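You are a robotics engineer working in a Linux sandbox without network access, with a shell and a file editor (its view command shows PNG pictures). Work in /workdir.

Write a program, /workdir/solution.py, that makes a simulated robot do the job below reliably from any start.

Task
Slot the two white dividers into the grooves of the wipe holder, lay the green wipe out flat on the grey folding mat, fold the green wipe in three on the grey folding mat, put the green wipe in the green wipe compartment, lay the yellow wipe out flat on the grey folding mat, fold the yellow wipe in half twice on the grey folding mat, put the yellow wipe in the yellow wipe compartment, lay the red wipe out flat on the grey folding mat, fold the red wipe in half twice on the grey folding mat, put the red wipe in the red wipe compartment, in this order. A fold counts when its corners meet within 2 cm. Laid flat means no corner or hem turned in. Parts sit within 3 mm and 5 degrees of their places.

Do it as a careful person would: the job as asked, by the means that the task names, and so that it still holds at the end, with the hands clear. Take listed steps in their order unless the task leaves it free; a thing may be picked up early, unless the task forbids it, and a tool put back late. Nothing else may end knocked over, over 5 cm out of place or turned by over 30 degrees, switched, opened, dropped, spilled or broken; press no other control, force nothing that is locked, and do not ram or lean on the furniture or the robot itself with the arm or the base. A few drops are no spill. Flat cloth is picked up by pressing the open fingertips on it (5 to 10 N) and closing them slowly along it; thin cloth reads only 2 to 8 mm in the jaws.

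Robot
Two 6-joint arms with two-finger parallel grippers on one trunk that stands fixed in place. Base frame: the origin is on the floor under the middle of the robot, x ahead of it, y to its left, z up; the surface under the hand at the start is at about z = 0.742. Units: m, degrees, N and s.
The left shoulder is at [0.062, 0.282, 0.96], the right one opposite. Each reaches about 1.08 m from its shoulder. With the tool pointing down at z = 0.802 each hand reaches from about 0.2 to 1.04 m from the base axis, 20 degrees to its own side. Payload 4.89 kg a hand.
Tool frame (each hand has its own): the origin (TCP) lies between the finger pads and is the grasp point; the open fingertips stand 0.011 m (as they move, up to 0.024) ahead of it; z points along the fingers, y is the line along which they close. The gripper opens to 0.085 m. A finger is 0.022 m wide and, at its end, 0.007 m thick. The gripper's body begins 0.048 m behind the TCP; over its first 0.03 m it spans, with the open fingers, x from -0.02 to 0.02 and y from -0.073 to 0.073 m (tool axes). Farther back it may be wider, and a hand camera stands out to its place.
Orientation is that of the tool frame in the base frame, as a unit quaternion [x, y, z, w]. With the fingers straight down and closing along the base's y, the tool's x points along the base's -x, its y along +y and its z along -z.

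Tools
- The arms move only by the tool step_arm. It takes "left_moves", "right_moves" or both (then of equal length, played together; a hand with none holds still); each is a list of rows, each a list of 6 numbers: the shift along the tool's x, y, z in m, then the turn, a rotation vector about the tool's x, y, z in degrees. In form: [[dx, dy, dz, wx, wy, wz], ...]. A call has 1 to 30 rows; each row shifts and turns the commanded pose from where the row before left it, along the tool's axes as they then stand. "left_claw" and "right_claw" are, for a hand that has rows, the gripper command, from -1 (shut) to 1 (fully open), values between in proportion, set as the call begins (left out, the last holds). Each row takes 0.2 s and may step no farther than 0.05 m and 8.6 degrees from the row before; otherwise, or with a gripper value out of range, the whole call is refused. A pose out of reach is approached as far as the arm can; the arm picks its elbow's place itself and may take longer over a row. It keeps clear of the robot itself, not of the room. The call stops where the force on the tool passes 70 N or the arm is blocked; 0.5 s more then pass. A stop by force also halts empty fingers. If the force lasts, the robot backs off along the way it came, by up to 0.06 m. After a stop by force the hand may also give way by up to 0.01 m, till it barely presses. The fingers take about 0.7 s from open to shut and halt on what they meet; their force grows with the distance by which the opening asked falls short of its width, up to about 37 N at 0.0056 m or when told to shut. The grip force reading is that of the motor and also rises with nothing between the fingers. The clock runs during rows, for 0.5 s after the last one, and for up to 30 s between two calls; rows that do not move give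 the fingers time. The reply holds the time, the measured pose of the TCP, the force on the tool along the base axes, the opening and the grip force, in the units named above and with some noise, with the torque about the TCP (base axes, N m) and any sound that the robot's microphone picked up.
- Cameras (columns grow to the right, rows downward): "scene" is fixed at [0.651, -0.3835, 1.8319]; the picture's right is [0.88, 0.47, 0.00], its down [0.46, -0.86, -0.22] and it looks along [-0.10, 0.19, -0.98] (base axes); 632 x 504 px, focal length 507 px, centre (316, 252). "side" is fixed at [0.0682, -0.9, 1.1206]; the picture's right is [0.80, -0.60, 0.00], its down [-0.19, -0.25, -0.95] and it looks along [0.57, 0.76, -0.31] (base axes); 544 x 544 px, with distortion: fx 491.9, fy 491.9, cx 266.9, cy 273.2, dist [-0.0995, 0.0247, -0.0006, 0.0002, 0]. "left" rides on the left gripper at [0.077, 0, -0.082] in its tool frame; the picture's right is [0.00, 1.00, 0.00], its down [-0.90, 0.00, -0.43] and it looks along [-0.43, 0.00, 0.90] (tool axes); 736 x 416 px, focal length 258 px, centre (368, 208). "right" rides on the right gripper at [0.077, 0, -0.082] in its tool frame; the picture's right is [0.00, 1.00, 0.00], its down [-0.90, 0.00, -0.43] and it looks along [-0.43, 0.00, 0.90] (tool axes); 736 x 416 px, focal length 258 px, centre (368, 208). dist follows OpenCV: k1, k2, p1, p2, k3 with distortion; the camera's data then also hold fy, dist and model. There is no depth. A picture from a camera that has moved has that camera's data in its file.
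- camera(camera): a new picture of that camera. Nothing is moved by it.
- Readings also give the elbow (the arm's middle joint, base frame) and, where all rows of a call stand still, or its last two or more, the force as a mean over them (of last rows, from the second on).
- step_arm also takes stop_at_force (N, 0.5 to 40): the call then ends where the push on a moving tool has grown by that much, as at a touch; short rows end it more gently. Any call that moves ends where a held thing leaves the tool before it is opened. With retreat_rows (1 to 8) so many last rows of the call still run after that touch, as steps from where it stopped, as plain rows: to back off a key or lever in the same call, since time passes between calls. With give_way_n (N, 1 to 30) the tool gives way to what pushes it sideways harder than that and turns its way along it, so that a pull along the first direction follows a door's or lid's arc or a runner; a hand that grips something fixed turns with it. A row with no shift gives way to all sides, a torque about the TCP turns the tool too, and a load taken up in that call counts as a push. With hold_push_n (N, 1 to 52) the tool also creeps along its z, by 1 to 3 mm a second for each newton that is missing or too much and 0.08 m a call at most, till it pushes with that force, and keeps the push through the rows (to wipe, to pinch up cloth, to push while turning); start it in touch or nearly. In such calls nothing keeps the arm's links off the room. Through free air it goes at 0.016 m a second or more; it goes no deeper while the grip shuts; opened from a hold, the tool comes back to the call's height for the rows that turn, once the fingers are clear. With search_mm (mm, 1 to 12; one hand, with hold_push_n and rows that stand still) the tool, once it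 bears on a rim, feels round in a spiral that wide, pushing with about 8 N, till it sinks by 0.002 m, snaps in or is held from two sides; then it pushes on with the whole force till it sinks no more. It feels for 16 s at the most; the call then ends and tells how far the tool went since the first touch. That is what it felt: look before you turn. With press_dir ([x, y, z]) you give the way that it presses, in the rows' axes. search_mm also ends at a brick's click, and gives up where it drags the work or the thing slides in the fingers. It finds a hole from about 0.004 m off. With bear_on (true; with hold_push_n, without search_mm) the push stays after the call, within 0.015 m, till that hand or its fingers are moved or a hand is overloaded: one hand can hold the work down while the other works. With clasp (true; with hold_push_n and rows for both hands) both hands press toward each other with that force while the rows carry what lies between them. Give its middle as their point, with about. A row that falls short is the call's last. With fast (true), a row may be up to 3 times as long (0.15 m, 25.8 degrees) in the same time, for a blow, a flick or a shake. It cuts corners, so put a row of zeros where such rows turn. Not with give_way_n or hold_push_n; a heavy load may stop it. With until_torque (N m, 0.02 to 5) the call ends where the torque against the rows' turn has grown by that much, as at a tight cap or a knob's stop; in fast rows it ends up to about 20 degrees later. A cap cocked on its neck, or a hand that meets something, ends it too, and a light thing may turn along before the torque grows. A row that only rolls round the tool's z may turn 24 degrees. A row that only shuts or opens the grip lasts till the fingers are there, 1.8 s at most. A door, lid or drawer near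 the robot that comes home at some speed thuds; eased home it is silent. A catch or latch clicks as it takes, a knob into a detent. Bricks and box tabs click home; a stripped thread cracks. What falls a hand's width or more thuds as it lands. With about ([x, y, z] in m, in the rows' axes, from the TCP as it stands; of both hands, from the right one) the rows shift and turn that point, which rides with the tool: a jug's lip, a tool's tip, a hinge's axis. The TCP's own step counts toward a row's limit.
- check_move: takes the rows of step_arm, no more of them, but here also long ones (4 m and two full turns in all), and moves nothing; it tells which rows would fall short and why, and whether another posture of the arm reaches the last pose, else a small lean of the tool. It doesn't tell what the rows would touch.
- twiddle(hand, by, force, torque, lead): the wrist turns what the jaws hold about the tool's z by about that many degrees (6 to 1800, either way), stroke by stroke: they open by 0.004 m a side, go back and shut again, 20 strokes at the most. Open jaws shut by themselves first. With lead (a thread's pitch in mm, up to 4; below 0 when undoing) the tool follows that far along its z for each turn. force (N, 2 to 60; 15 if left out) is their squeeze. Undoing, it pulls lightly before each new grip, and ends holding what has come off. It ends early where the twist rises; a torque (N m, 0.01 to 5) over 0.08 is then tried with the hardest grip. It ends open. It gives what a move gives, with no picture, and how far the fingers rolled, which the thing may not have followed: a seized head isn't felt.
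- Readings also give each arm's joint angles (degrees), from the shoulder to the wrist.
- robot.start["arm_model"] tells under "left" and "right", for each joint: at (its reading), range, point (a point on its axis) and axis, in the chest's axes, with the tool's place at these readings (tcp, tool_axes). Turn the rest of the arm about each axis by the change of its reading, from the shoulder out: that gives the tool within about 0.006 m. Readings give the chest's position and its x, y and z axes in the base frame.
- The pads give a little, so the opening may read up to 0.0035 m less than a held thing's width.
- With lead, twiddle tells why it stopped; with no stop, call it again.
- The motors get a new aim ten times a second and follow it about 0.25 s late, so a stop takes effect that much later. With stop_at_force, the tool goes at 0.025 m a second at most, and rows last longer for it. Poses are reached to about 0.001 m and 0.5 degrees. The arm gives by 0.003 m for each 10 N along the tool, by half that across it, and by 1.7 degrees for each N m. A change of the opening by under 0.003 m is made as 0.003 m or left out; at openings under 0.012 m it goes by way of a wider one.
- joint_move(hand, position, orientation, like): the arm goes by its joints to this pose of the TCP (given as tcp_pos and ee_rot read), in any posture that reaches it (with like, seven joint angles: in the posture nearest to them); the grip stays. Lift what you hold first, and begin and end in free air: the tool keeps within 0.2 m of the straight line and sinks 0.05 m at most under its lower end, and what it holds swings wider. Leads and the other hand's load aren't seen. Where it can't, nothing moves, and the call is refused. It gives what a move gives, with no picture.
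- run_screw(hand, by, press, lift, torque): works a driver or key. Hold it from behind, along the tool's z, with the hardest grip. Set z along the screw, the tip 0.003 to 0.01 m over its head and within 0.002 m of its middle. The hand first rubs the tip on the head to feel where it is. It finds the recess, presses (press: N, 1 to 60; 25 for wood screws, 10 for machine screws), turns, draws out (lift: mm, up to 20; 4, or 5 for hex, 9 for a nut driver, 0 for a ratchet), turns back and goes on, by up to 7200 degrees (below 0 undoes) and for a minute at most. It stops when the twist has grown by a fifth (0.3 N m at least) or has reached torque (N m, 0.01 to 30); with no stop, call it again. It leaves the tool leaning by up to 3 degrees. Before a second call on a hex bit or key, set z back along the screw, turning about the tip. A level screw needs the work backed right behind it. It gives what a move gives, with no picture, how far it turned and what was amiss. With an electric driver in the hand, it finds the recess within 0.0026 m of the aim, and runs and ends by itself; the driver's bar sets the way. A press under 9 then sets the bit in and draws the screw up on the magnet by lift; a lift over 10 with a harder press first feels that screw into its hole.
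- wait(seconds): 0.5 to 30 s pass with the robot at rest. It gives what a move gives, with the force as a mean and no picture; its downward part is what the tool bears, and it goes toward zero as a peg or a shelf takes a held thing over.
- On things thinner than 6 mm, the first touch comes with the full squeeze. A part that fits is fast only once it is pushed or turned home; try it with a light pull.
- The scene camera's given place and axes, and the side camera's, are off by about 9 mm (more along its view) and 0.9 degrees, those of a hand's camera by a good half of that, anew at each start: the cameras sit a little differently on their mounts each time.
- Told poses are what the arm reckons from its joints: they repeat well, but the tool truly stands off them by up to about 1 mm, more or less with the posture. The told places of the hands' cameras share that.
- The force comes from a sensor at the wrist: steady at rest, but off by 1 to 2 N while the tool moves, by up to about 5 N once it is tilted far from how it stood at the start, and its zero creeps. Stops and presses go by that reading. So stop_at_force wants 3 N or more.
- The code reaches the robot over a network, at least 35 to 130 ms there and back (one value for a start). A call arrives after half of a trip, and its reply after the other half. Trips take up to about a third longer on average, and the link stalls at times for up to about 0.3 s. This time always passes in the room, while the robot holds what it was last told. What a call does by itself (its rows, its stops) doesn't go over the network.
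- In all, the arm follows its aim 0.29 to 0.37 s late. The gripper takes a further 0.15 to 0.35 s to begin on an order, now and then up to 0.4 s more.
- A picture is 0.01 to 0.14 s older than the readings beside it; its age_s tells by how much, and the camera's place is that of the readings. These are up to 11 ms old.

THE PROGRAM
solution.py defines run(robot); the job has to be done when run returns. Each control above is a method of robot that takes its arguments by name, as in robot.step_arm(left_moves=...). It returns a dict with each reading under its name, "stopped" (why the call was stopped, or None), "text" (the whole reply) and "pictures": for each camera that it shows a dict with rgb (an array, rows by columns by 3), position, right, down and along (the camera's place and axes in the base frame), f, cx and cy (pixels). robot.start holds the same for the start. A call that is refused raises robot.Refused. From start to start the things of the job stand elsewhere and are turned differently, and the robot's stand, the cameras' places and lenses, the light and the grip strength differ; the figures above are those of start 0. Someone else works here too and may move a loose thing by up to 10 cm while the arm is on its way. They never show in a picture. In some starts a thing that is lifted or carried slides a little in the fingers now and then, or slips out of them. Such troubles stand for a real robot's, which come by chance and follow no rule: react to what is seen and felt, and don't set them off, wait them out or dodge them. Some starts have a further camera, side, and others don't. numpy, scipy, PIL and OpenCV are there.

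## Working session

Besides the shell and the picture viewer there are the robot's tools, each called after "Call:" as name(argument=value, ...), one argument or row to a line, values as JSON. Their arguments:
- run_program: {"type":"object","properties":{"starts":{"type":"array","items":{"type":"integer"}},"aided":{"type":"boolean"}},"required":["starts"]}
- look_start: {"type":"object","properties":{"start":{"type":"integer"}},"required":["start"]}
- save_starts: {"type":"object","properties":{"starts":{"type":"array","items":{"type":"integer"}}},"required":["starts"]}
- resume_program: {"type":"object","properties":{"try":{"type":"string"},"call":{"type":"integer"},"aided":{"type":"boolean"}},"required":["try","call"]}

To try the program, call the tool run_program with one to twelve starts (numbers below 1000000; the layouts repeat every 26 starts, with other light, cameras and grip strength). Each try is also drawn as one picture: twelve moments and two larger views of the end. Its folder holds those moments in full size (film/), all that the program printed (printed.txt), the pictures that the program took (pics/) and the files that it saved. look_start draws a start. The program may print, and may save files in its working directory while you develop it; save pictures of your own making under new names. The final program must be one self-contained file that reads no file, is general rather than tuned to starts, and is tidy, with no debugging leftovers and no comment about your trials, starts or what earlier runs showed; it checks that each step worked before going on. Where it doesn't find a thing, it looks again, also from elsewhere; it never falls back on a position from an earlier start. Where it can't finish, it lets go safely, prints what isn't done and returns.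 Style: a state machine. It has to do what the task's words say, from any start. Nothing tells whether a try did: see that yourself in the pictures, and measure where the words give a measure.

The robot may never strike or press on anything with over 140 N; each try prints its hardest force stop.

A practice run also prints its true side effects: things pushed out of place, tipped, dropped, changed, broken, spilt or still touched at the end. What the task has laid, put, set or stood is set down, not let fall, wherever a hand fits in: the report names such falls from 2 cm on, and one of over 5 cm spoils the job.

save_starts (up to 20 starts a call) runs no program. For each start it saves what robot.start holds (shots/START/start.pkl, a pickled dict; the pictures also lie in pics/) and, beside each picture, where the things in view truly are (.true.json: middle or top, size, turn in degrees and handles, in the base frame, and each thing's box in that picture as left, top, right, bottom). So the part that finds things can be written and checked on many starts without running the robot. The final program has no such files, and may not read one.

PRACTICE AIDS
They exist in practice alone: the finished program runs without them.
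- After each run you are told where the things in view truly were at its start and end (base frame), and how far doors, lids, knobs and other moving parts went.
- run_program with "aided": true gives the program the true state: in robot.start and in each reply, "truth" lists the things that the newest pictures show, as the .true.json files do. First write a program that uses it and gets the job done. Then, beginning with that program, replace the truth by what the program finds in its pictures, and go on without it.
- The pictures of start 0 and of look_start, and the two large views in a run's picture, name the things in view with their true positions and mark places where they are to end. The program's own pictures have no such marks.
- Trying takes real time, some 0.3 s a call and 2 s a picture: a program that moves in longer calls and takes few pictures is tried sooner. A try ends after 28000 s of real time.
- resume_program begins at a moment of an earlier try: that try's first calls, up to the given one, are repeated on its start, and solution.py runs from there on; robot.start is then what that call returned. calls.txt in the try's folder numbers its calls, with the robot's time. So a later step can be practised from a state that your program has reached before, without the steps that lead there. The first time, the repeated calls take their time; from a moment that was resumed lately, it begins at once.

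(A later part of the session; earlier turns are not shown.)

```bash
cd /workdir && cat src/j_fold.py
```

```text
# ---------------------------------------------------------------- folding and putting away

# A wipe's size along the mat's x and y, as shares of its side: flat, and after each fold.
IN_THREE = ((1.0, 1.0), (1 / 3, 1.0))
IN_HALF_TWICE = ((1.0, 1.0), (1.0, 1 / 2), (1 / 2, 1 / 2))
FOLDS = {"green": IN_THREE, "yellow": IN_HALF_TWICE, "red": IN_HALF_TWICE}
TABLE_EDGE = -0.19          # along the mat's x
OVERHANG = 0.025            # by so much the end of a halved wipe sticks out, to be taken by its faces
RIDGE_INSET = 0.015         # a fold is pinched up this far from its ends


def place_between(near, far, share):
    """Where that share of a flat wipe's side lies; the far hem, which the hands held last, stays a little gathered."""
    return near + (0.5 * (FRINGE + share * WIPE_SIDE) + 0.5 * share * (dist(near, far) + 2 * FRINGE)) * unit(far - near)


def slanted_pose(point, z, inward, opening, turn, lean=45.0):
    """Slanted jaws, one above the other, with the lower pad's end at the point and this high above the mat."""
    angle = np.radians(lean)
    tip = at(point, MAT_Z + z) + max(opening, 0.004) / 2 * at(np.cos(angle) * inward, np.sin(angle))
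    pose = Pose.with_tip(tip, wrap(heading(inward) + turn), lean * inward)
    return pose.shifted(tip_shortfall(opening) * pose.axes[:, 2])


def near_end(sheet, frame):
    """The middle of the sheet's near side, and the way from there into the sheet."""
    near_right, far_right, far_left, near_left = sheet.in_frame(frame)
    return (near_right + near_left) / 2, unit(far_right + far_left - near_right - near_left)


class Folder:
    """Folds a wipe that lies flat on the mat and puts it in its compartment.
    A fold is made by pinching up its line with both hands and laying it down to one side."""

    def __init__(self, cell, cloth, colour):
        self.cell, self.arms, self.cloth, self.colour = cell, cell.arms, cloth, colour
        self.compartment = Frame(cell.holder.place(LABELS[colour]), cell.holder.turn)
        self.side, self.bite = WIPE_SIDE, 0.0
        self.keeper = "left" if cell.mat.origin[1] < 0.015 else "right"      # the hand on the side of the robot's middle
        self.taker = OTHER[self.keeper]

    def has_size(self, sheet, folds, frame):
        """Whether the outline is that of the wipe after so many true folds."""
        excess = sheet.size_in(frame) - self.side * np.array(FOLDS[self.colour][folds])[:, None]
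        log('SIZE', folds, (1000 * excess).round().tolist(), 'miss', (1000 * sheet.missing).round(), 'dent', (1000 * sheet.dents).round())  #DBG
        return -0.03 < excess.min() and excess.max() < 0.025 and (self.cell.keeper or sheet.missing.max() < 0.025 and sheet.dents.max() < 0.015)

    def measure(self, folds):
        """The folded wipe's outline, seen from straight above the last fold, which stands up; None if it is amiss."""
        if FOLDS[self.colour] is IN_THREE:
            hand, target, height, yaw = "right", (0.10, 0.0), 0.36, 0.0
        elif folds == 1:
            hand, target, height, yaw = self.taker, (-0.08, 0.0), 0.30, 90.0 * SIDE[self.keeper]
        else:
            hand, target, height, yaw = "right", (-0.02, 0.0), 0.24, -90.0
        mat = self.cell.mat
        view = self.cell.look_at(hand, mat.place(target), height, mat.turn + yaw)
        shape, whole = wipe_shape(view, self.colour, self.cell.holder, mat.origin, z=MAT_Z + 2 * folds * PLY)
        dbg_fold(self.cell, self.colour, f'look{folds}')  #DBG
        if not whole:
            return None
        sheet = Sheet(shape)
        log('OUT', (1000 * mat.local(sheet.in_frame(mat))).round().astype(int).tolist())  #DBG
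        return sheet if self.has_size(sheet, folds, mat) and sheet.is_square_to(mat) else None

    def fold(self, sheet, folds):
        """Makes the fold that comes after so many folds."""
        if folds == 0:
            self.side = sheet.sides.mean()
        if FOLDS[self.colour] is IN_THREE:
            self.fold_in_three(sheet)
        elif folds == 0:
            self.fold_in_half(sheet)
        else:
            self.fold_in_half_again(sheet)

    def fold_in_three(self, sheet):
        """The line a third in from the near hem goes onto the far hem; the near third trails and lies on top."""
        near_right, far_right, far_left, near_left = sheet.in_frame(self.cell.mat)
        way = unit(far_left + far_right - near_left - near_right)
        sides = {"left": (near_left, far_left), "right": (near_right, far_right)}
        grips = {h: Ridge(place_between(near, far, 0.3125) - SIDE[h] * 0.015 * perp(way), heading(way) - 90 * SIDE[h])
                 for h, (near, far) in sides.items()}
        self.cloth.pinch(grips, self.colour, sheet.shape)

        def path(lean):
            return self.swing(way, (0.03, 0.045, 0.0), (0.075, 0.088, 0.0), (0.10, 0.086, 0.2 * lean),
                              (0.135, 0.045, 0.67 * lean), (0.5625 * self.side + P['gfar'], 0.009, lean))

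        lean = next((lean for lean in range(P['glean'], 0, -5)
                     if all(self.arms.spare_reach(h, poses[-1]) > 0.04 for h, poses in path(lean).items())), 0)
        log('lean', lean)  #DBG
        self.cloth.carry(path(lean), step=0.018, ease=2)
        self.slip_off({h: way for h in HANDS})
        dbg_now(self.cell, self.colour, 'turned')  #DBG
        if lean < P['iron_below']:
            self.pat_down({h: far - SIDE[h] * 0.015 * perp(way) for h, (_, far) in sides.items()}, way)

    def fold_in_half(self, sheet):
        """The halved wipe is turned by a quarter as it is laid down, and one end is left over the table's edge."""
        near_right, far_right, far_left, near_left = sheet.in_frame(self.cell.mat)
        right, left = place_between(near_right, far_right, 0.5), place_between(near_left, far_left, 0.5)
        leftward, side = unit(left - right), SIDE[self.keeper]
        yaw = heading(-side * leftward)
        self.cloth.pinch({"left": Ridge(left - RIDGE_INSET * leftward, yaw), "right": Ridge(right + RIDGE_INSET * leftward, yaw)},
                         self.colour, sheet.shape)
        arms, mat = self.arms, self.cell.mat
        width = dist(arms.aim["left"].tip, arms.aim["right"].tip)

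        def paths(*places):
            """A place is that of the near hand on the mat, the turn about it, a height and a lean backward."""
            poses = {h: [] for h in HANDS}
            for x, y, turn, z, lean in places:
                way = toward(mat.turn + side * turn)
                for h in HANDS:
                    tip = mat.place((x, side * y)) + (SIDE[h] - side) * width / 2 * perp(way)
                    poses[h].append(Pose.with_tip(at(tip, MAT_Z + z), heading(way) - 90 * side, -lean * way))
            return poses

        out, end = TABLE_EDGE - 0.04, TABLE_EDGE - OVERHANG + RIDGE_INSET
        hung = paths((out, 0.09, 0.0, 0.155, 0.0))
        self.cloth.carry({h: [arms.aim[h].raised(0.155)] + hung[h] for h in HANDS}, step=0.035, ease=3)
        lean = next((lean for lean in range(P['lean1'], 0, -5)
                     if all(arms.spare_reach(h, p[0]) > 0.02 for h, p in paths((end, 0.07, 90.0, 0.008, lean)).items())), 0)
        log('lean', lean)  #DBG
        fan = [(np.interp(turn, (0, 45), (out, end)), np.interp(turn, (15, 60), (0.09, 0.03)), turn,
                np.interp(turn, (0, 90), (0.085, 0.035)), np.interp(turn, (45, 90), (0.0, 0.6 * lean))) for turn in range(0, 91, 15)]
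        self.cloth.carry(paths(*fan, (end, 0.07, 90.0, 0.008, lean)), step=0.022, ease=2)
        self.slip_off({self.taker: toward(mat.turn + 90 * side)})
        self.cell.keeper = self.keeper

    def take_overhang(self, sheet, near, far):
        """The free hand gets one finger under the hems' corner that overhangs the table, swings it up and shuts on it.
        Gives how far from the end it holds."""
        arms, mat, hand, side = self.arms, self.cell.mat, self.taker, SIDE[self.keeper]
        inward, seen = unit(far - near), TABLE_EDGE - mat.local(near)[0]
        overhang = float(np.clip(TABLE_EDGE - mat.local(far)[0] + self.side, seen, seen + 0.4 * max(seen, 0.0)))      # it droops
        log('OVER', round(1000 * overhang), round(1000 * seen))  #DBG
        if abs(overhang - OVERHANG) > 0.012:
            raise StepFailed("the wipe does not overhang the table as it should")
        brink = near + seen * inward + side * P['hem'] * perp(inward)

        def pose(out, z, opening=FULL_OPENING):
            return slanted_pose(brink - out * inward, z, inward, opening, 90 * side)

        self.cloth.approach({hand: pose(overhang + 0.008, -0.012)}, FULL_OPENING, self.colour, sheet.shape)
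        arms.move({hand: pose(0.005, -0.044)}, step=0.014, rest=1)
        swing = [pose(max(out * overhang, 0.005), max(z * overhang, -0.044)) for out, z in ((0.1, -1.35), (0.38, -0.6), (0.25, 0.08))]
        top = (0.25 * overhang - P['inn'], P['up'])
        arms.move({hand: swing + [pose(*top)]}, step=0.009)
        if P['snaps']: snap(self.cell.robot, hand)  #DBG
        for opening in (0.05, 0.024):
            arms.move({hand: pose(*top, opening)}, opening=opening, rest=2)
        if P['snaps']: snap(self.cell.robot, hand)  #DBG
        arms.grip([hand], 0.0, rest=1)
        if P['snaps']: snap(self.cell.robot, hand)  #DBG
        log('PINCH', 'face', arms.opening(hand), arms.opening(self.keeper))  #DBG
        dbg_now(self.cell, self.colour, 'pinched')  #DBG
        if arms.opening(hand) < HELD:
            raise StepFailed("the fingers did not catch the corner")
        return 0.75 * overhang + P['bite']

    def fold_in_half_again(self, sheet):
        """Both hands turn the near end over onto the far one: one holds it by the first fold, the other by the hems."""
        mat, arms, keeper, taker, side = self.cell.mat, self.arms, self.keeper, self.taker, SIDE[self.keeper]
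        near_right, far_right, far_left, near_left = sheet.in_frame(mat)
        ends = {"left": (near_left, far_left), "right": (near_right, far_right)}
        insets = {keeper: RIDGE_INSET + P['kplace'], taker: self.take_overhang(sheet, *ends[taker])}
        way = unit(far_left + far_right - near_left - near_right)
        starts = {h: arms.aim[h].tip[:2] for h in HANDS}
        goals = {h: starts[h] + ((ends[h][1] - starts[h]) @ way - insets[h]) * way for h in HANDS}

        def tip(hand, share, z):
            return at(starts[hand] + share * (goals[hand] - starts[hand]), MAT_Z + z)

        def hems(share, z, lean):
            return Pose.with_tip(tip(taker, share, z), heading(way) + 90 * side, lean * way)

        def fold(share, z, roll, back, lean):
            return Pose.with_tip(tip(keeper, share, z), heading(way) + roll * side, -back * way - lean * side * perp(way))

        lean = next((lean for lean in range(45, 0, -5) if arms.spare_reach(taker, hems(1.1, 0.02, -lean)) > 0.02), 0)
        roll = next((roll for roll in range(180, 120, -2) if arms.spare_reach(keeper, fold(1.0, 0.011, roll, 0.0, P['klean'])) > 0.015), 120)
        log('lean', lean, 'roll', roll)  #DBG
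        arc = ((0.15, 0.055), (0.33, 0.095), (0.5, 0.105), (0.71, 0.085), (0.89, 0.04), (1.0, 0.011))
        leans = (30.0, 10.0, 0.0, -0.25 * lean, -0.67 * lean, -lean)
        turns = ((28.0, 20.0, 42.0), (58.0, 18.0, 56.0), (88.0, 8.0, 64.0), (115.0, 0.0, 64.0), (0.9 * roll, 0.0, 60.0), (roll, 0.0, P['klean']))
        self.cloth.carry({taker: [hems(*place, lean) for place, lean in zip(arc, leans)],
                          keeper: [fold(*place, *turn) for place, turn in zip(arc, turns)]}, step=0.018, ease=2)
        dbg_now(self.cell, self.colour, 'placed')  #DBG
        log('joints', arms.reading[keeper + '_joint angles'])  #DBG
        if P['snaps']: snap(self.cell.robot, taker, None); snap(self.cell.robot, keeper, None)  #DBG
        self.cell.keeper = None
        self.slip_off({taker: way, keeper: side * perp(way)})

    def swing(self, way, *places):
        """Paths for both hands; a place is a distance along `way`, a height and a lean backward."""
        return {h: [Pose.with_tip(at(here.tip[:2] + along * way, MAT_Z + z), here.yaw, np.asarray(here.lean) - lean * way)
                    for along, z, lean in places] for h, here in self.arms.aim.items()}

    def slip_off(self, ways):
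        """Opens the leaning jaws and draws them off over the edge that they held."""
        arms = self.arms
        arms.move({h: arms.aim[h].raised(0.005) for h in ways}, opening=0.016, rest=1)
        arms.move({h: [arms.within_reach(h, arms.aim[h].shifted(at(ahead * way, up))) for ahead, up in ((0.025, 0.012), (0.035, 0.06))]
                   for h, way in ways.items()}, step=0.015)

    def pat_down(self, ends, way):
        """The shut fingers come from behind, tip over the ends of a fold that stands up and press them."""
        arms = self.arms

        def poses(*places):
            return {h: [arms.within_reach(h, Pose.with_tip(at(end - back * way, MAT_Z + 3 * PLY + up), arms.aim[h].yaw))
                        for back, up in places] for h, end in ends.items()}

        arms.move(poses((0.040, 0.05), (0.036, 0.020)), opening=0.0, step=0.025)
        arms.move(poses((0.022, 0.014), (0.014, 0.008), (0.009, 0.002)), step=0.009, rest=1)
        arms.move(poses((0.009, 0.05)), step=0.025)

    def stow(self, sheet):
        if FOLDS[self.colour] is IN_THREE:
            self.stow_strip(sheet)
        else:
            self.stow_square(sheet)

    def inside(self, yaw, *places):
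        """Poses with the fingertips at places in the compartment's frame."""
        return [Pose.with_tip(at(self.compartment.place((x, y)), z), self.compartment.turn + yaw) for x, y, z in places]

    def stow_strip(self, sheet):
        """The right hand takes the strip by its right end and tows it over the wall into its compartment."""
        arms, opening = self.arms, 0.04
        near_right, far_right, far_left, near_left = sheet.in_frame(self.cell.mat)
        right, left = (near_right + far_right) / 2, (near_left + far_left) / 2
        grip = Grip(right, unit(left - right), heading(left - right) - 90, 3, bite=P['gbite'])
        self.cloth.pinch({"right": self.cloth.fitted("right", grip) or grip}, self.colour, sheet.shape)
        dbg_now(self.cell, self.colour, 'pinched')  #DBG
        aside = -np.clip(self.compartment.local(left)[0], -0.04, 0.04)      # steering wide brings the tail into line
        path = self.inside(0.0, (0.8 * aside, 0.19, RIM_Z + 0.055), (0.5 * aside, 0.0, RIM_Z + 0.05),
                           (0.0, -0.06, RIM_Z + 0.01), (0.0, -0.142 + grip.bite, FLOOR_Z + 0.008))
        if P['snaps']: snap(self.cell.robot, 'right', (slice(100, 416), slice(168, 568)))  #DBG
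        self.cloth.carry({"right": [arms.aim["right"].raised(0.06)]}, step=0.025, ease=2)
        dbg_now(self.cell, self.colour, 'pinched up')  #DBG
        if P['snaps']: snap(self.cell.robot, 'right', (slice(100, 416), slice(168, 568)))  #DBG
        self.cloth.carry({"right": path}, step=0.025, ease=2)
        arms.grip(["right"], opening)
        low = FLOOR_Z + 0.0065 - tip_shortfall(opening)
        arms.move({"right": self.inside(0.0, (0.0, -0.142 + grip.bite, low), (0.0, -0.133, low), (0.0, -0.133, low + 0.07))}, step=0.014)

    def take_nose(self, sheet):
        arms, (nose, inward), lean = self.arms, near_end(sheet, self.cell.mat), P['nlean']
        skim, self.bite = 0.0005 + FINGER * np.sin(np.radians(lean)), 0.010
        self.cloth.approach({"right": slanted_pose(nose - 0.008 * inward, skim, inward, 0.036, -90, lean)}, 0.036, self.colour, sheet.shape)
        if P['snaps']: snap(self.cell.robot, 'right')  #DBG
        arms.move({"right": slanted_pose(nose + P['scoop'] * inward, skim, inward, 0.036, -90, lean)}, step=0.006)
        if P['snaps']: snap(self.cell.robot, 'right')  #DBG
        arms.move({"right": slanted_pose(nose + P['scoop'] * inward, skim, inward, P['nmid'], -90, lean)}, opening=P['nmid'], rest=2)
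        if P['snaps']: snap(self.cell.robot, 'right')  #DBG
        arms.grip(["right"], 0.0, rest=1)
        if P['snaps']: snap(self.cell.robot, 'right')  #DBG
        self.cloth.settle(["right"])
        log('PINCH', 'nose', arms.opening('right'))  #DBG
        dbg_now(self.cell, self.colour, 'pinched')  #DBG
        if arms.opening("right") < P['least4']:
            raise StepFailed("the fingers did not get around the fold")

    def stow_square(self, sheet):
        """The right hand takes the square, hangs it outside the compartment and draws it in over the wall."""
        arms, mat, side = self.arms, self.cell.mat, SIDE[self.keeper]
        near_right, far_right, far_left, near_left = corners = sheet.in_frame(mat)
        knot, nose_hem, crest_end, hems = (near_left, near_right, far_left, far_right) if side > 0 else (near_right, near_left, far_right, far_left)
        way, reach, how = 0.0, 0.070, P['how']
        if how == 'scoop':
            self.take_nose(sheet)
            inward = near_end(sheet, mat)[1]
        else:
            a, b = {'end': (hems, crest_end), 'hems': (hems, nose_hem), 'nose': (knot, nose_hem), 'crest': (knot, crest_end), 'knot': (knot, knot)}[how]
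            edge = a + P['share'] * (b - a)
            inward = unit(sheet.middle - (a + b) / 2)
            if how == 'knot':
                way, reach = (45.0 if self.colour == 'red' else -45.0), 0.099
            yaw = heading(inward) - 90
            grip = Grip(edge, inward, wrap(yaw + 45, 180) - 45, 4, bite=P['sbite'])
            self.cloth.pinch({"right": self.cloth.fitted("right", grip) or grip}, self.colour, sheet.shape)
            self.bite = grip.bite
            dbg_now(self.cell, self.colour, 'pinched')  #DBG
            if P['snaps']: snap(self.cell.robot, 'right')  #DBG
        here = arms.aim["right"]
        yaw = wrap(here.yaw + way + 180 - heading(inward) + 30) - 30

        def places(*places):
            return self.inside(yaw, *[(*(along * toward(way)), z) for along, z in places])

        lifted = [Pose.with_tip(at(here.tip[:2] + 0.02 * inward, MAT_Z + 0.06), here.yaw, 0.4 * np.asarray(here.lean)),
                  Pose.with_tip(at(here.tip[:2] + 0.85 * reach * inward, RIM_Z + 2.3 * reach), here.yaw)]
        self.cloth.carry({"right": lifted + places((-1.86 * reach, RIM_Z + 2.3 * reach))}, step=0.035, ease=3)
        dbg_hang(self.cloth, 'right', 'high %.4f' % self.arms.opening('right'))  #DBG
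        if P['snaps']: snap(self.cell.robot, 'right', None)  #DBG
        self.cloth.carry({"right": places((-1.86 * reach, RIM_Z + 1.29 * reach), (-0.86 * reach, RIM_Z + 1.14 * reach),
                                          (0.047 - self.bite, RIM_Z + 0.035), (reach - self.bite, FLOOR_Z + 0.008))}, step=0.022, ease=2)
        if P['snaps']: snap(self.cell.robot, 'right')  #DBG
        if how == 'scoop':
            arms.grip(["right"], 0.02, rest=1)
            return arms.move({"right": arms.aim["right"].raised(0.08)}, step=0.02)
        dbg_now(self.cell, self.colour, 'laid')  #DBG
        arms.grip(["right"], 0.03)
        arms.move({"right": places((reach + 0.002 - self.bite, FLOOR_Z + 0.016), (0.056, FLOOR_Z + 0.024), (0.056, FLOOR_Z + 0.08))}, step=0.014)

    def is_stowed(self):
        """Whether the wipe lies folded within the walls of its compartment."""
        place = self.compartment
        view = self.cell.look_at("right", place.origin, 0.33)
        dbg_fold(self.cell, self.colour, 'STOWED')  #DBG
        shape, whole = wipe_shape(view, self.colour, self.cell.holder, place.origin, 0.25, FLOOR_Z + 0.005)
        if not whole:
            return False
        beyond = (np.abs(place.local(shape.points)) - COMPARTMENT_HALF[self.colour]).max()
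        log('BEYOND', round(1000 * beyond), (1000 * place.local(shape.middle)).round())  #DBG
        return self.has_size(Sheet(shape), -1, place) and beyond < 0.008
```

```bash
cd /workdir && cat src/h_cloth.py src/k_job.py
```

```text
# ---------------------------------------------------------------- handling cloth

PLY = 0.001                 # thickness of one layer
BITE = 0.034                # how much cloth a pinch gathers at a hem
PINCH_OPENING = 0.039
HELD = 0.0005               # the jaws read more than this with cloth between them
JAMMED = 0.0055             # and more than this where the gathered cloth stands crosswise between them


def tip_shortfall(opening):
    """How far the fingertips stand back from their shut position at this opening."""
    return 0.0567 - np.sqrt(0.057 ** 2 - (opening / 2 - 0.006) ** 2)


def spreading_lean(apart):
    """Hands that work close together lean away from each other."""
    return float(np.interp(apart, (0.10, 0.23), (30.0, 0.0)))


@dataclass(frozen=True)
class Grip:
    """A pinch across an edge of a wipe. The inner finger stays where it is set down on the cloth;
    the outer one runs along the ground and gathers all layers against it."""
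    edge: np.ndarray
    inward: np.ndarray
    yaw: float
    layers: int = 1
    lean: float = 0.0       # about the closing line, the fingers pointing along the yaw
    ground: float = MAT_Z
    bite: float = BITE
    hover = 0.003

    @property
    def opening(self):
        return self.bite + 0.005

    @property
    def push(self):
        return (7.0, 7.0, 10.0, P['push3'], P['push3'])[self.layers]

    @property
    def stages(self):
        return (0.026, 0.013, 0.0) if self.layers < 3 else tuple(np.linspace(self.opening, 0.014, round(self.bite / 0.01) + 1)[1:])

    def pose(self, opening):
        """The hand tilts as it shuts, so that the outer finger stays down."""
        gap = max(opening, 0.006)
        if self.layers < 2:
            slope = (self.layers + 1) * PLY / (self.opening + FINGER)
        else:
            slope = (self.layers + 1) / 2 * PLY / (gap + FINGER)
        height = self.ground + slope * (gap / 2 + FINGER) + 0.011 * abs(np.sin(np.radians(self.lean)))
        lean = np.degrees(np.arcsin(slope)) * self.inward + self.lean * toward(self.yaw)
        pose = Pose.with_tip(at(self.edge + (self.bite - gap / 2) * self.inward, height), self.yaw, lean)
        return pose.shifted(tip_shortfall(opening) * pose.axes[:, 2])


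@dataclass(frozen=True)
class Ridge:
    """A pinch on the line of a fold, which runs along the yaw. Both fingers draw the cloth in and raise it."""
    middle: np.ndarray
    yaw: float
    lean: float = 0.0       # as for a Grip
    push: float = 7.0
    opening, hover, stages = 0.045, 0.004, (0.0343, 0.0237, 0.013)

    def pose(self, opening):
        height = MAT_Z + 0.011 * abs(np.sin(np.radians(self.lean)))
        pose = Pose.with_tip(at(self.middle, height), self.yaw, self.lean * toward(self.yaw))
        return pose.shifted(tip_shortfall(opening) * pose.axes[:, 2])


class Cloth:
    """What the hands do with a wipe."""

    def __init__(self, cell):
        self.cell, self.arms = cell, cell.arms

    def fitted(self, hand, grip):
        """The grip, leaned as far as the arm's reach asks for; None if it is out of reach."""
        out = np.sign((grip.edge - self.arms.shoulder[hand][:2]) @ toward(grip.yaw))
        for extra in range(0, 31, 3):
            leaned = replace(grip, lean=grip.lean + out * extra)
            pose = leaned.pose(grip.opening)
            if min(self.arms.spare_reach(hand, p) for p in (pose, pose.raised(0.045))) > 0.01:
                return leaned
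            if out * grip.lean < 0:
                break
        return None

    def holds(self, hands):
        return all(self.arms.opening(h) > HELD for h in hands)

    def approach(self, poses, opening, colour, shape):
        """Brings the hands down to their poses, after a last look whether the wipe still lies as `shape` has it."""
        self.cell.travel(self.cell.make_room({h: pose.raised(0.042) for h, pose in poses.items()}), opening=opening)
        if has_moved(self.cell.look(next(iter(poses))), colour, shape):
            raise StepFailed("the wipe has been moved")
        if self.arms.move(poses, step=0.022):
            raise StepFailed("a hand met something above the wipe")

    def pinch(self, grips, colour, shape):
        opening = max(grip.opening for grip in grips.values())
        self.approach({h: grip.pose(opening).raised(grip.hover) for h, grip in grips.items()}, opening, colour, shape)
        self.gather(grips)

    def gather(self, grips):
        """Presses the open fingertips on the cloth and closes them slowly along it."""
        arms, kind = self.arms, max(grips.values(), key=lambda grip: grip.push)
        poses = {h: grip.pose(kind.opening) for h, grip in grips.items()}
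        arms.grip(grips, None, rest=2, hold_push_n=kind.push)
        for opening in kind.stages:
            if kind.stages[-1]: dbg_stage(self, grips)  #DBG
            lift = {h: arms.aim[h].pos[2] - poses[h].pos[2] for h in grips}
            poses = {h: grip.pose(opening) for h, grip in grips.items()}
            arms.move({h: poses[h].raised(lift[h]) for h in grips}, opening=opening, hold_push_n=kind.push)
        if kind.stages[-1]:
            dbg_stage(self, grips)  #DBG
            arms.move({h: arms.aim[h].raised(0.0003 * kind.push) for h in grips})
            arms.grip(grips, 0.0)
        else:
            self.settle(grips)
        log('PINCH', [(h[0], getattr(g, 'layers', 'R'), round(g.lean), arms.opening(h)) for h, g in grips.items()])  #DBG
        if not self.holds(grips):
            raise StepFailed("the pinch did not catch the wipe")

    def settle(self, hands):
        """Shuts the jaws firmly; where the gathered cloth jams them, they ease and shut again."""
        arms = self.arms
        if max(arms.opening(h) for h in hands) > 0.003:
            arms.grip(hands, 0.0)
        jammed = [h for h in hands if arms.opening(h) > JAMMED]
        if jammed:
            arms.grip(jammed, max(arms.opening(h) for h in jammed) + 0.006)
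            arms.grip(jammed, 0.0)

    def carry(self, paths, **options):
        """Leads the holding hands through their poses."""
        arms = self.arms
        stopped = arms.move({h: [arms.within_reach(h, p) for p in path] for h, path in paths.items()}, **options)
        if not self.holds(paths):
            raise StepFailed("the wipe slipped from the fingers")
        short = max(dist(arms.measured(h).tip, path[-1].tip) for h, path in paths.items())
        if (stopped or short > 0.02) and "stop_at_force" not in options:
            raise StepFailed("a hand was held up on its way")

    def smooth_off(self, ways, layers):
        """Lets go, and strokes the gathered edge flat with the hind finger."""
        arms, opening = self.arms, 0.05
        arms.grip(ways, opening)
        paths = {}
        for h, way in ways.items():
            here = arms.aim[h]
            level = here.raised(MAT_Z + (layers + 3.5) * PLY - tip_shortfall(opening) - here.tip[2])
            reach = opening / 2 + BITE + 0.006
            paths[h] = [level, level.shifted(at(reach * way, 0.0)), level.shifted(at(reach * way, 0.05))]
        arms.move({h: [arms.within_reach(h, p, level=True) for p in path] for h, path in paths.items()}, step=0.014)

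    def draw_out(self, hand):
        """Hangs the wipe from one hand and lays it out aslant across the mat."""
        mat, here = self.cell.mat, self.arms.aim[hand]
        start, end = mat.place((-0.15, -0.10)), mat.place((0.11, 0.15))
        way = unit(end - start)
        yaw = heading(way) - 90
        self.carry({hand: [Pose.with_tip(at(here.tip, MAT_Z + 0.32), here.yaw),
                           Pose.with_tip(at(start, MAT_Z + 0.39), yaw)]}, ease=4)
        self.carry({hand: [Pose.with_tip(at(start, MAT_Z + 0.33), yaw),
                           Pose.with_tip(at(end, MAT_Z + 0.010), yaw)]}, step=0.04, ease=4)
        self.smooth_off({hand: way}, 4)

    def spread(self):
        """Hangs the wipe taut between both hands and draws it over the table's edge onto the mat."""
        mat, arms = self.cell.mat, self.arms

        def poses(width, lean, *places):
            middle = 0.012 + max(0.0, width / 2 - 0.13)
            yaws = {h: mat.turn - 90 * SIDE[h] for h in HANDS}
            return {h: [Pose.with_tip(at(mat.place((x, middle + SIDE[h] * width / 2)), MAT_Z + z), yaws[h],
                                      lean * toward(yaws[h])) for x, z in places] for h in HANDS}

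        width = dist(arms.aim["left"].tip, arms.aim["right"].tip)
        lean = spreading_lean(width)
        paths = poses(width, lean, (-0.12, 0.30), (-0.215, 0.30))
        self.carry({h: [arms.aim[h].raised(0.10)] + paths[h] for h in HANDS}, ease=3)
        self.carry(poses(0.37, lean, (-0.215, 0.30)), step=0.01, stop_at_force=3)
        width = dist(arms.aim["left"].tip, arms.aim["right"].tip) - 0.006
        log('width', round(width, 3))  #DBG
        self.carry(poses(width, spreading_lean(width), (-0.215, 0.20), (-0.08, 0.12), (0.105, 0.006)), step=0.035, ease=4)
        self.smooth_off({h: toward(mat.turn) for h in HANDS}, 1)

    def stroke(self, hand, start, end):
        """Strokes just above the cloth with the shut fingers, which lays down what stands up."""
        yaw = wrap(heading(end - start) + 90, 180)
        first, last = (Pose.with_tip(at(p, MAT_Z + 3.5 * PLY), yaw) for p in (start, end))
        path = [self.arms.within_reach(hand, p) for p in (first.raised(0.04), first, last, last.raised(0.04))]
        self.cell.travel(self.cell.make_room({hand: path[0]}), opening=0.0)
        self.arms.move({hand: path[1:]}, step=0.016)

    def let_go(self):
        """Frees the hands after a mishap. A wipe that hangs from a hand is laid on the mat first."""
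        arms, self.cell.keeper = self.arms, None
        holding = [h for h in HANDS if HELD < arms.opening(h) < 0.02 and arms.aim[h].tip[2] > MAT_Z + 0.03]
        for hand in HANDS:
            if hand not in holding[:1] and arms.opening(hand) < 0.03:
                arms.grip([hand], PINCH_OPENING)
        if holding:
            hand, other = holding[0], OTHER[holding[0]]
            arms.move({other: arms.within_reach(other, arms.aim[other].shifted((0.0, 0.06 * SIDE[other], 0.06)))})
            self.cell.travel({other: self.cell.parked(other)})
            self.draw_out(hand)


# ---------------------------------------------------------------- the job

class State(Enum):
    SURVEY = auto()
    CHECK_SLOT = auto()
    TAKE_DIVIDER = auto()
    SLOT_DIVIDER = auto()
    INSPECT_WIPE = auto()
    DRAW_OUT = auto()
    SPREAD = auto()
    STROKE = auto()
    FOLD = auto()
    CHECK_FOLD = auto()
    STOW = auto()
    CHECK_STOWED = auto()
    DONE = auto()
    GIVE_UP = auto()


# How often a state may be entered for one divider or wipe, and where to go on when it fails.
LIMITS = {State.SURVEY: (3, State.SURVEY),
          State.CHECK_SLOT: (10, State.CHECK_SLOT),
          State.TAKE_DIVIDER: (6, State.CHECK_SLOT),
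          State.SLOT_DIVIDER: (6, State.CHECK_SLOT),
          State.INSPECT_WIPE: (P['looks'], State.INSPECT_WIPE),
          State.DRAW_OUT: (15, State.INSPECT_WIPE),
          State.SPREAD: (25, State.INSPECT_WIPE),
          State.STROKE: (12, State.INSPECT_WIPE),
          State.FOLD: (14, State.CHECK_FOLD),
          State.CHECK_FOLD: (24, State.INSPECT_WIPE),
          State.STOW: (8, State.CHECK_FOLD),
          State.CHECK_STOWED: (8, State.CHECK_STOWED)}


class Job:
    """The state machine. Each state's method does one step and returns the next state."""

    def __init__(self, robot):
        self.cell = Cell(robot)
        self.cloth, self.dividers = Cloth(self.cell), Dividers(self.cell)
        self.slots, self.colours = list(range(len(SLOTS))), list(FOLDS)
        self.visits = Counter()
        self.previous = None
        self.flattener = self.folder = self.sheet = self.grips = None
        self.folds = 0

    def run(self, state=State.SURVEY):
        while state in LIMITS:
            limit, on_failure = LIMITS[state]
            self.visits[state] += 1
            if self.visits[state] > limit:
                break
            log('STATE', state.name, self.colours[:1], round(self.cell.arms.reading['t']))  #DBG
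            try:
                following = getattr(self, state.name.lower())()
            except (StepFailed, self.cell.robot.Refused) as failure:
                print(f"{state.name.lower().replace('_', ' ')}: {failure}")
                log('FAILED', failure)  #DBG
                self.free_hands()
                following = on_failure
            self.previous, state = state, following
        self.finish()

    def free_hands(self):
        try:
            if self.slots:
                self.dividers.let_go()
            else:
                self.cloth.let_go()
        except (StepFailed, self.cell.robot.Refused) as failure:
            print(f"letting go: {failure}")

    def finish(self):
        self.free_hands()
        try:
            self.cell.travel({h: self.cell.parked(h) for h in HANDS})
        except (StepFailed, self.cell.robot.Refused) as failure:
            print(f"parking: {failure}")
        left_over = [f"divider {k + 1}" for k in self.slots] + [f"the {colour} wipe" for colour in self.colours]
        print("Not done: " + ", ".join(left_over) if left_over else "Done.")
        log('END', left_over, round(self.cell.arms.reading['t']))  #DBG

    def next_thing(self):
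        self.visits.clear()
        if self.slots:
            return State.TAKE_DIVIDER
        if not self.colours:
            return State.DONE
        self.flattener = Flattener(self.cell, self.cloth, self.colours[0])
        self.folder = Folder(self.cell, self.cloth, self.colours[0])
        return State.INSPECT_WIPE

    def survey(self):
        self.cell.survey()
        return self.next_thing()

    def take_divider(self):
        self.dividers.pick(self.dividers.locate())
        return State.SLOT_DIVIDER

    def slot_divider(self):
        self.dividers.insert(self.slots[0], self.visits[State.SLOT_DIVIDER] - 1)
        return State.CHECK_SLOT

    def check_slot(self):
        if not self.dividers.is_seated(self.slots[0]):
            return State.TAKE_DIVIDER
        self.slots.pop(0)
        return self.next_thing()

    def find_wipe(self):
        """The wipe's outline: over the mat first, then all over the table, and from close by."""
        cell, colour = self.cell, self.colours[0]
        for hand, place in (("left", (0.0, 0.0)), ("left", (0.1, 0.3)), ("right", (0.05, -0.35)), ("left", (0.3, 0.0))):
            view = cell.look_at(hand, cell.mat.place(place), 0.45)
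            shape, whole = wipe_shape(view, colour, cell.holder, cell.mat.origin)
            if whole and dist(shape.middle, cell.mat.origin) < 0.15:
                return shape
            shape, _ = wipe_shape(view, colour, cell.holder, cell.mat.place((0.15, 0.0)), 0.6)
            if shape:
                hand = "left" if cell.mat.local(shape.middle)[1] > -0.1 else "right"
                view = cell.look_at(hand, shape.middle, 0.36, heading(shape.middle - cell.arms.shoulder[hand][:2]))
                shape, _ = wipe_shape(view, colour, cell.holder, shape.middle, 0.3)
                if shape:
                    return shape
        raise StepFailed(f"the {colour} wipe was not found")

    def inspect_wipe(self):
        mat, shape = self.cell.mat, self.find_wipe()
        dbg_fold(self.cell, self.colours[0], 'look0')  #DBG
        sheet = self.sheet = Sheet(shape)
        self.folds = 0
        on_mat = np.all(np.abs(mat.local(shape.points)) < np.add(MAT_HALF, 0.004))
        log('SHEET', (1000 * sheet.sides).round(), 'miss', (1000 * sheet.missing).round(), 'dent', (1000 * sheet.dents).round(), round(1000 * sheet.skew), on_mat)  #DBG
        if sheet.is_flat() and on_mat and sheet.is_square_to(mat):
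            return State.FOLD
        if sheet.is_open() and on_mat and 0.010 <= sheet.missing.max() < 0.035 and self.previous is not State.STROKE:
            return State.STROKE
        if dist(shape.middle, mat.origin) > 0.2 or self.flattener.is_stuck(shape):
            return State.DRAW_OUT
        self.grips = self.flattener.spreading_grips(shape)
        return State.SPREAD if self.grips else State.DRAW_OUT

    def draw_out(self):
        self.flattener.draw_out(self.sheet.shape)
        return State.INSPECT_WIPE

    def spread(self):
        self.flattener.spread(self.sheet.shape, self.grips)
        return State.INSPECT_WIPE

    def stroke(self):
        self.flattener.stroke_corners(self.sheet)
        return State.INSPECT_WIPE

    def fold(self):
        self.folder.fold(self.sheet, self.folds)
        self.folds += 1
        return State.CHECK_FOLD

    def check_fold(self):
        self.sheet = self.folder.measure(self.folds) if self.folds else None
        if self.sheet is None:
            return State.INSPECT_WIPE
        return State.FOLD if self.folds < len(FOLDS[self.colours[0]]) - 1 else State.STOW

    def stow(self):
        self.folder.stow(self.sheet)
        return State.CHECK_STOWED

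    def check_stowed(self):
        if not self.folder.is_stowed() and P['redo']:
            return State.INSPECT_WIPE
        self.colours.pop(0)
        return self.next_thing()


def run(robot):
    Job(robot).run()
```

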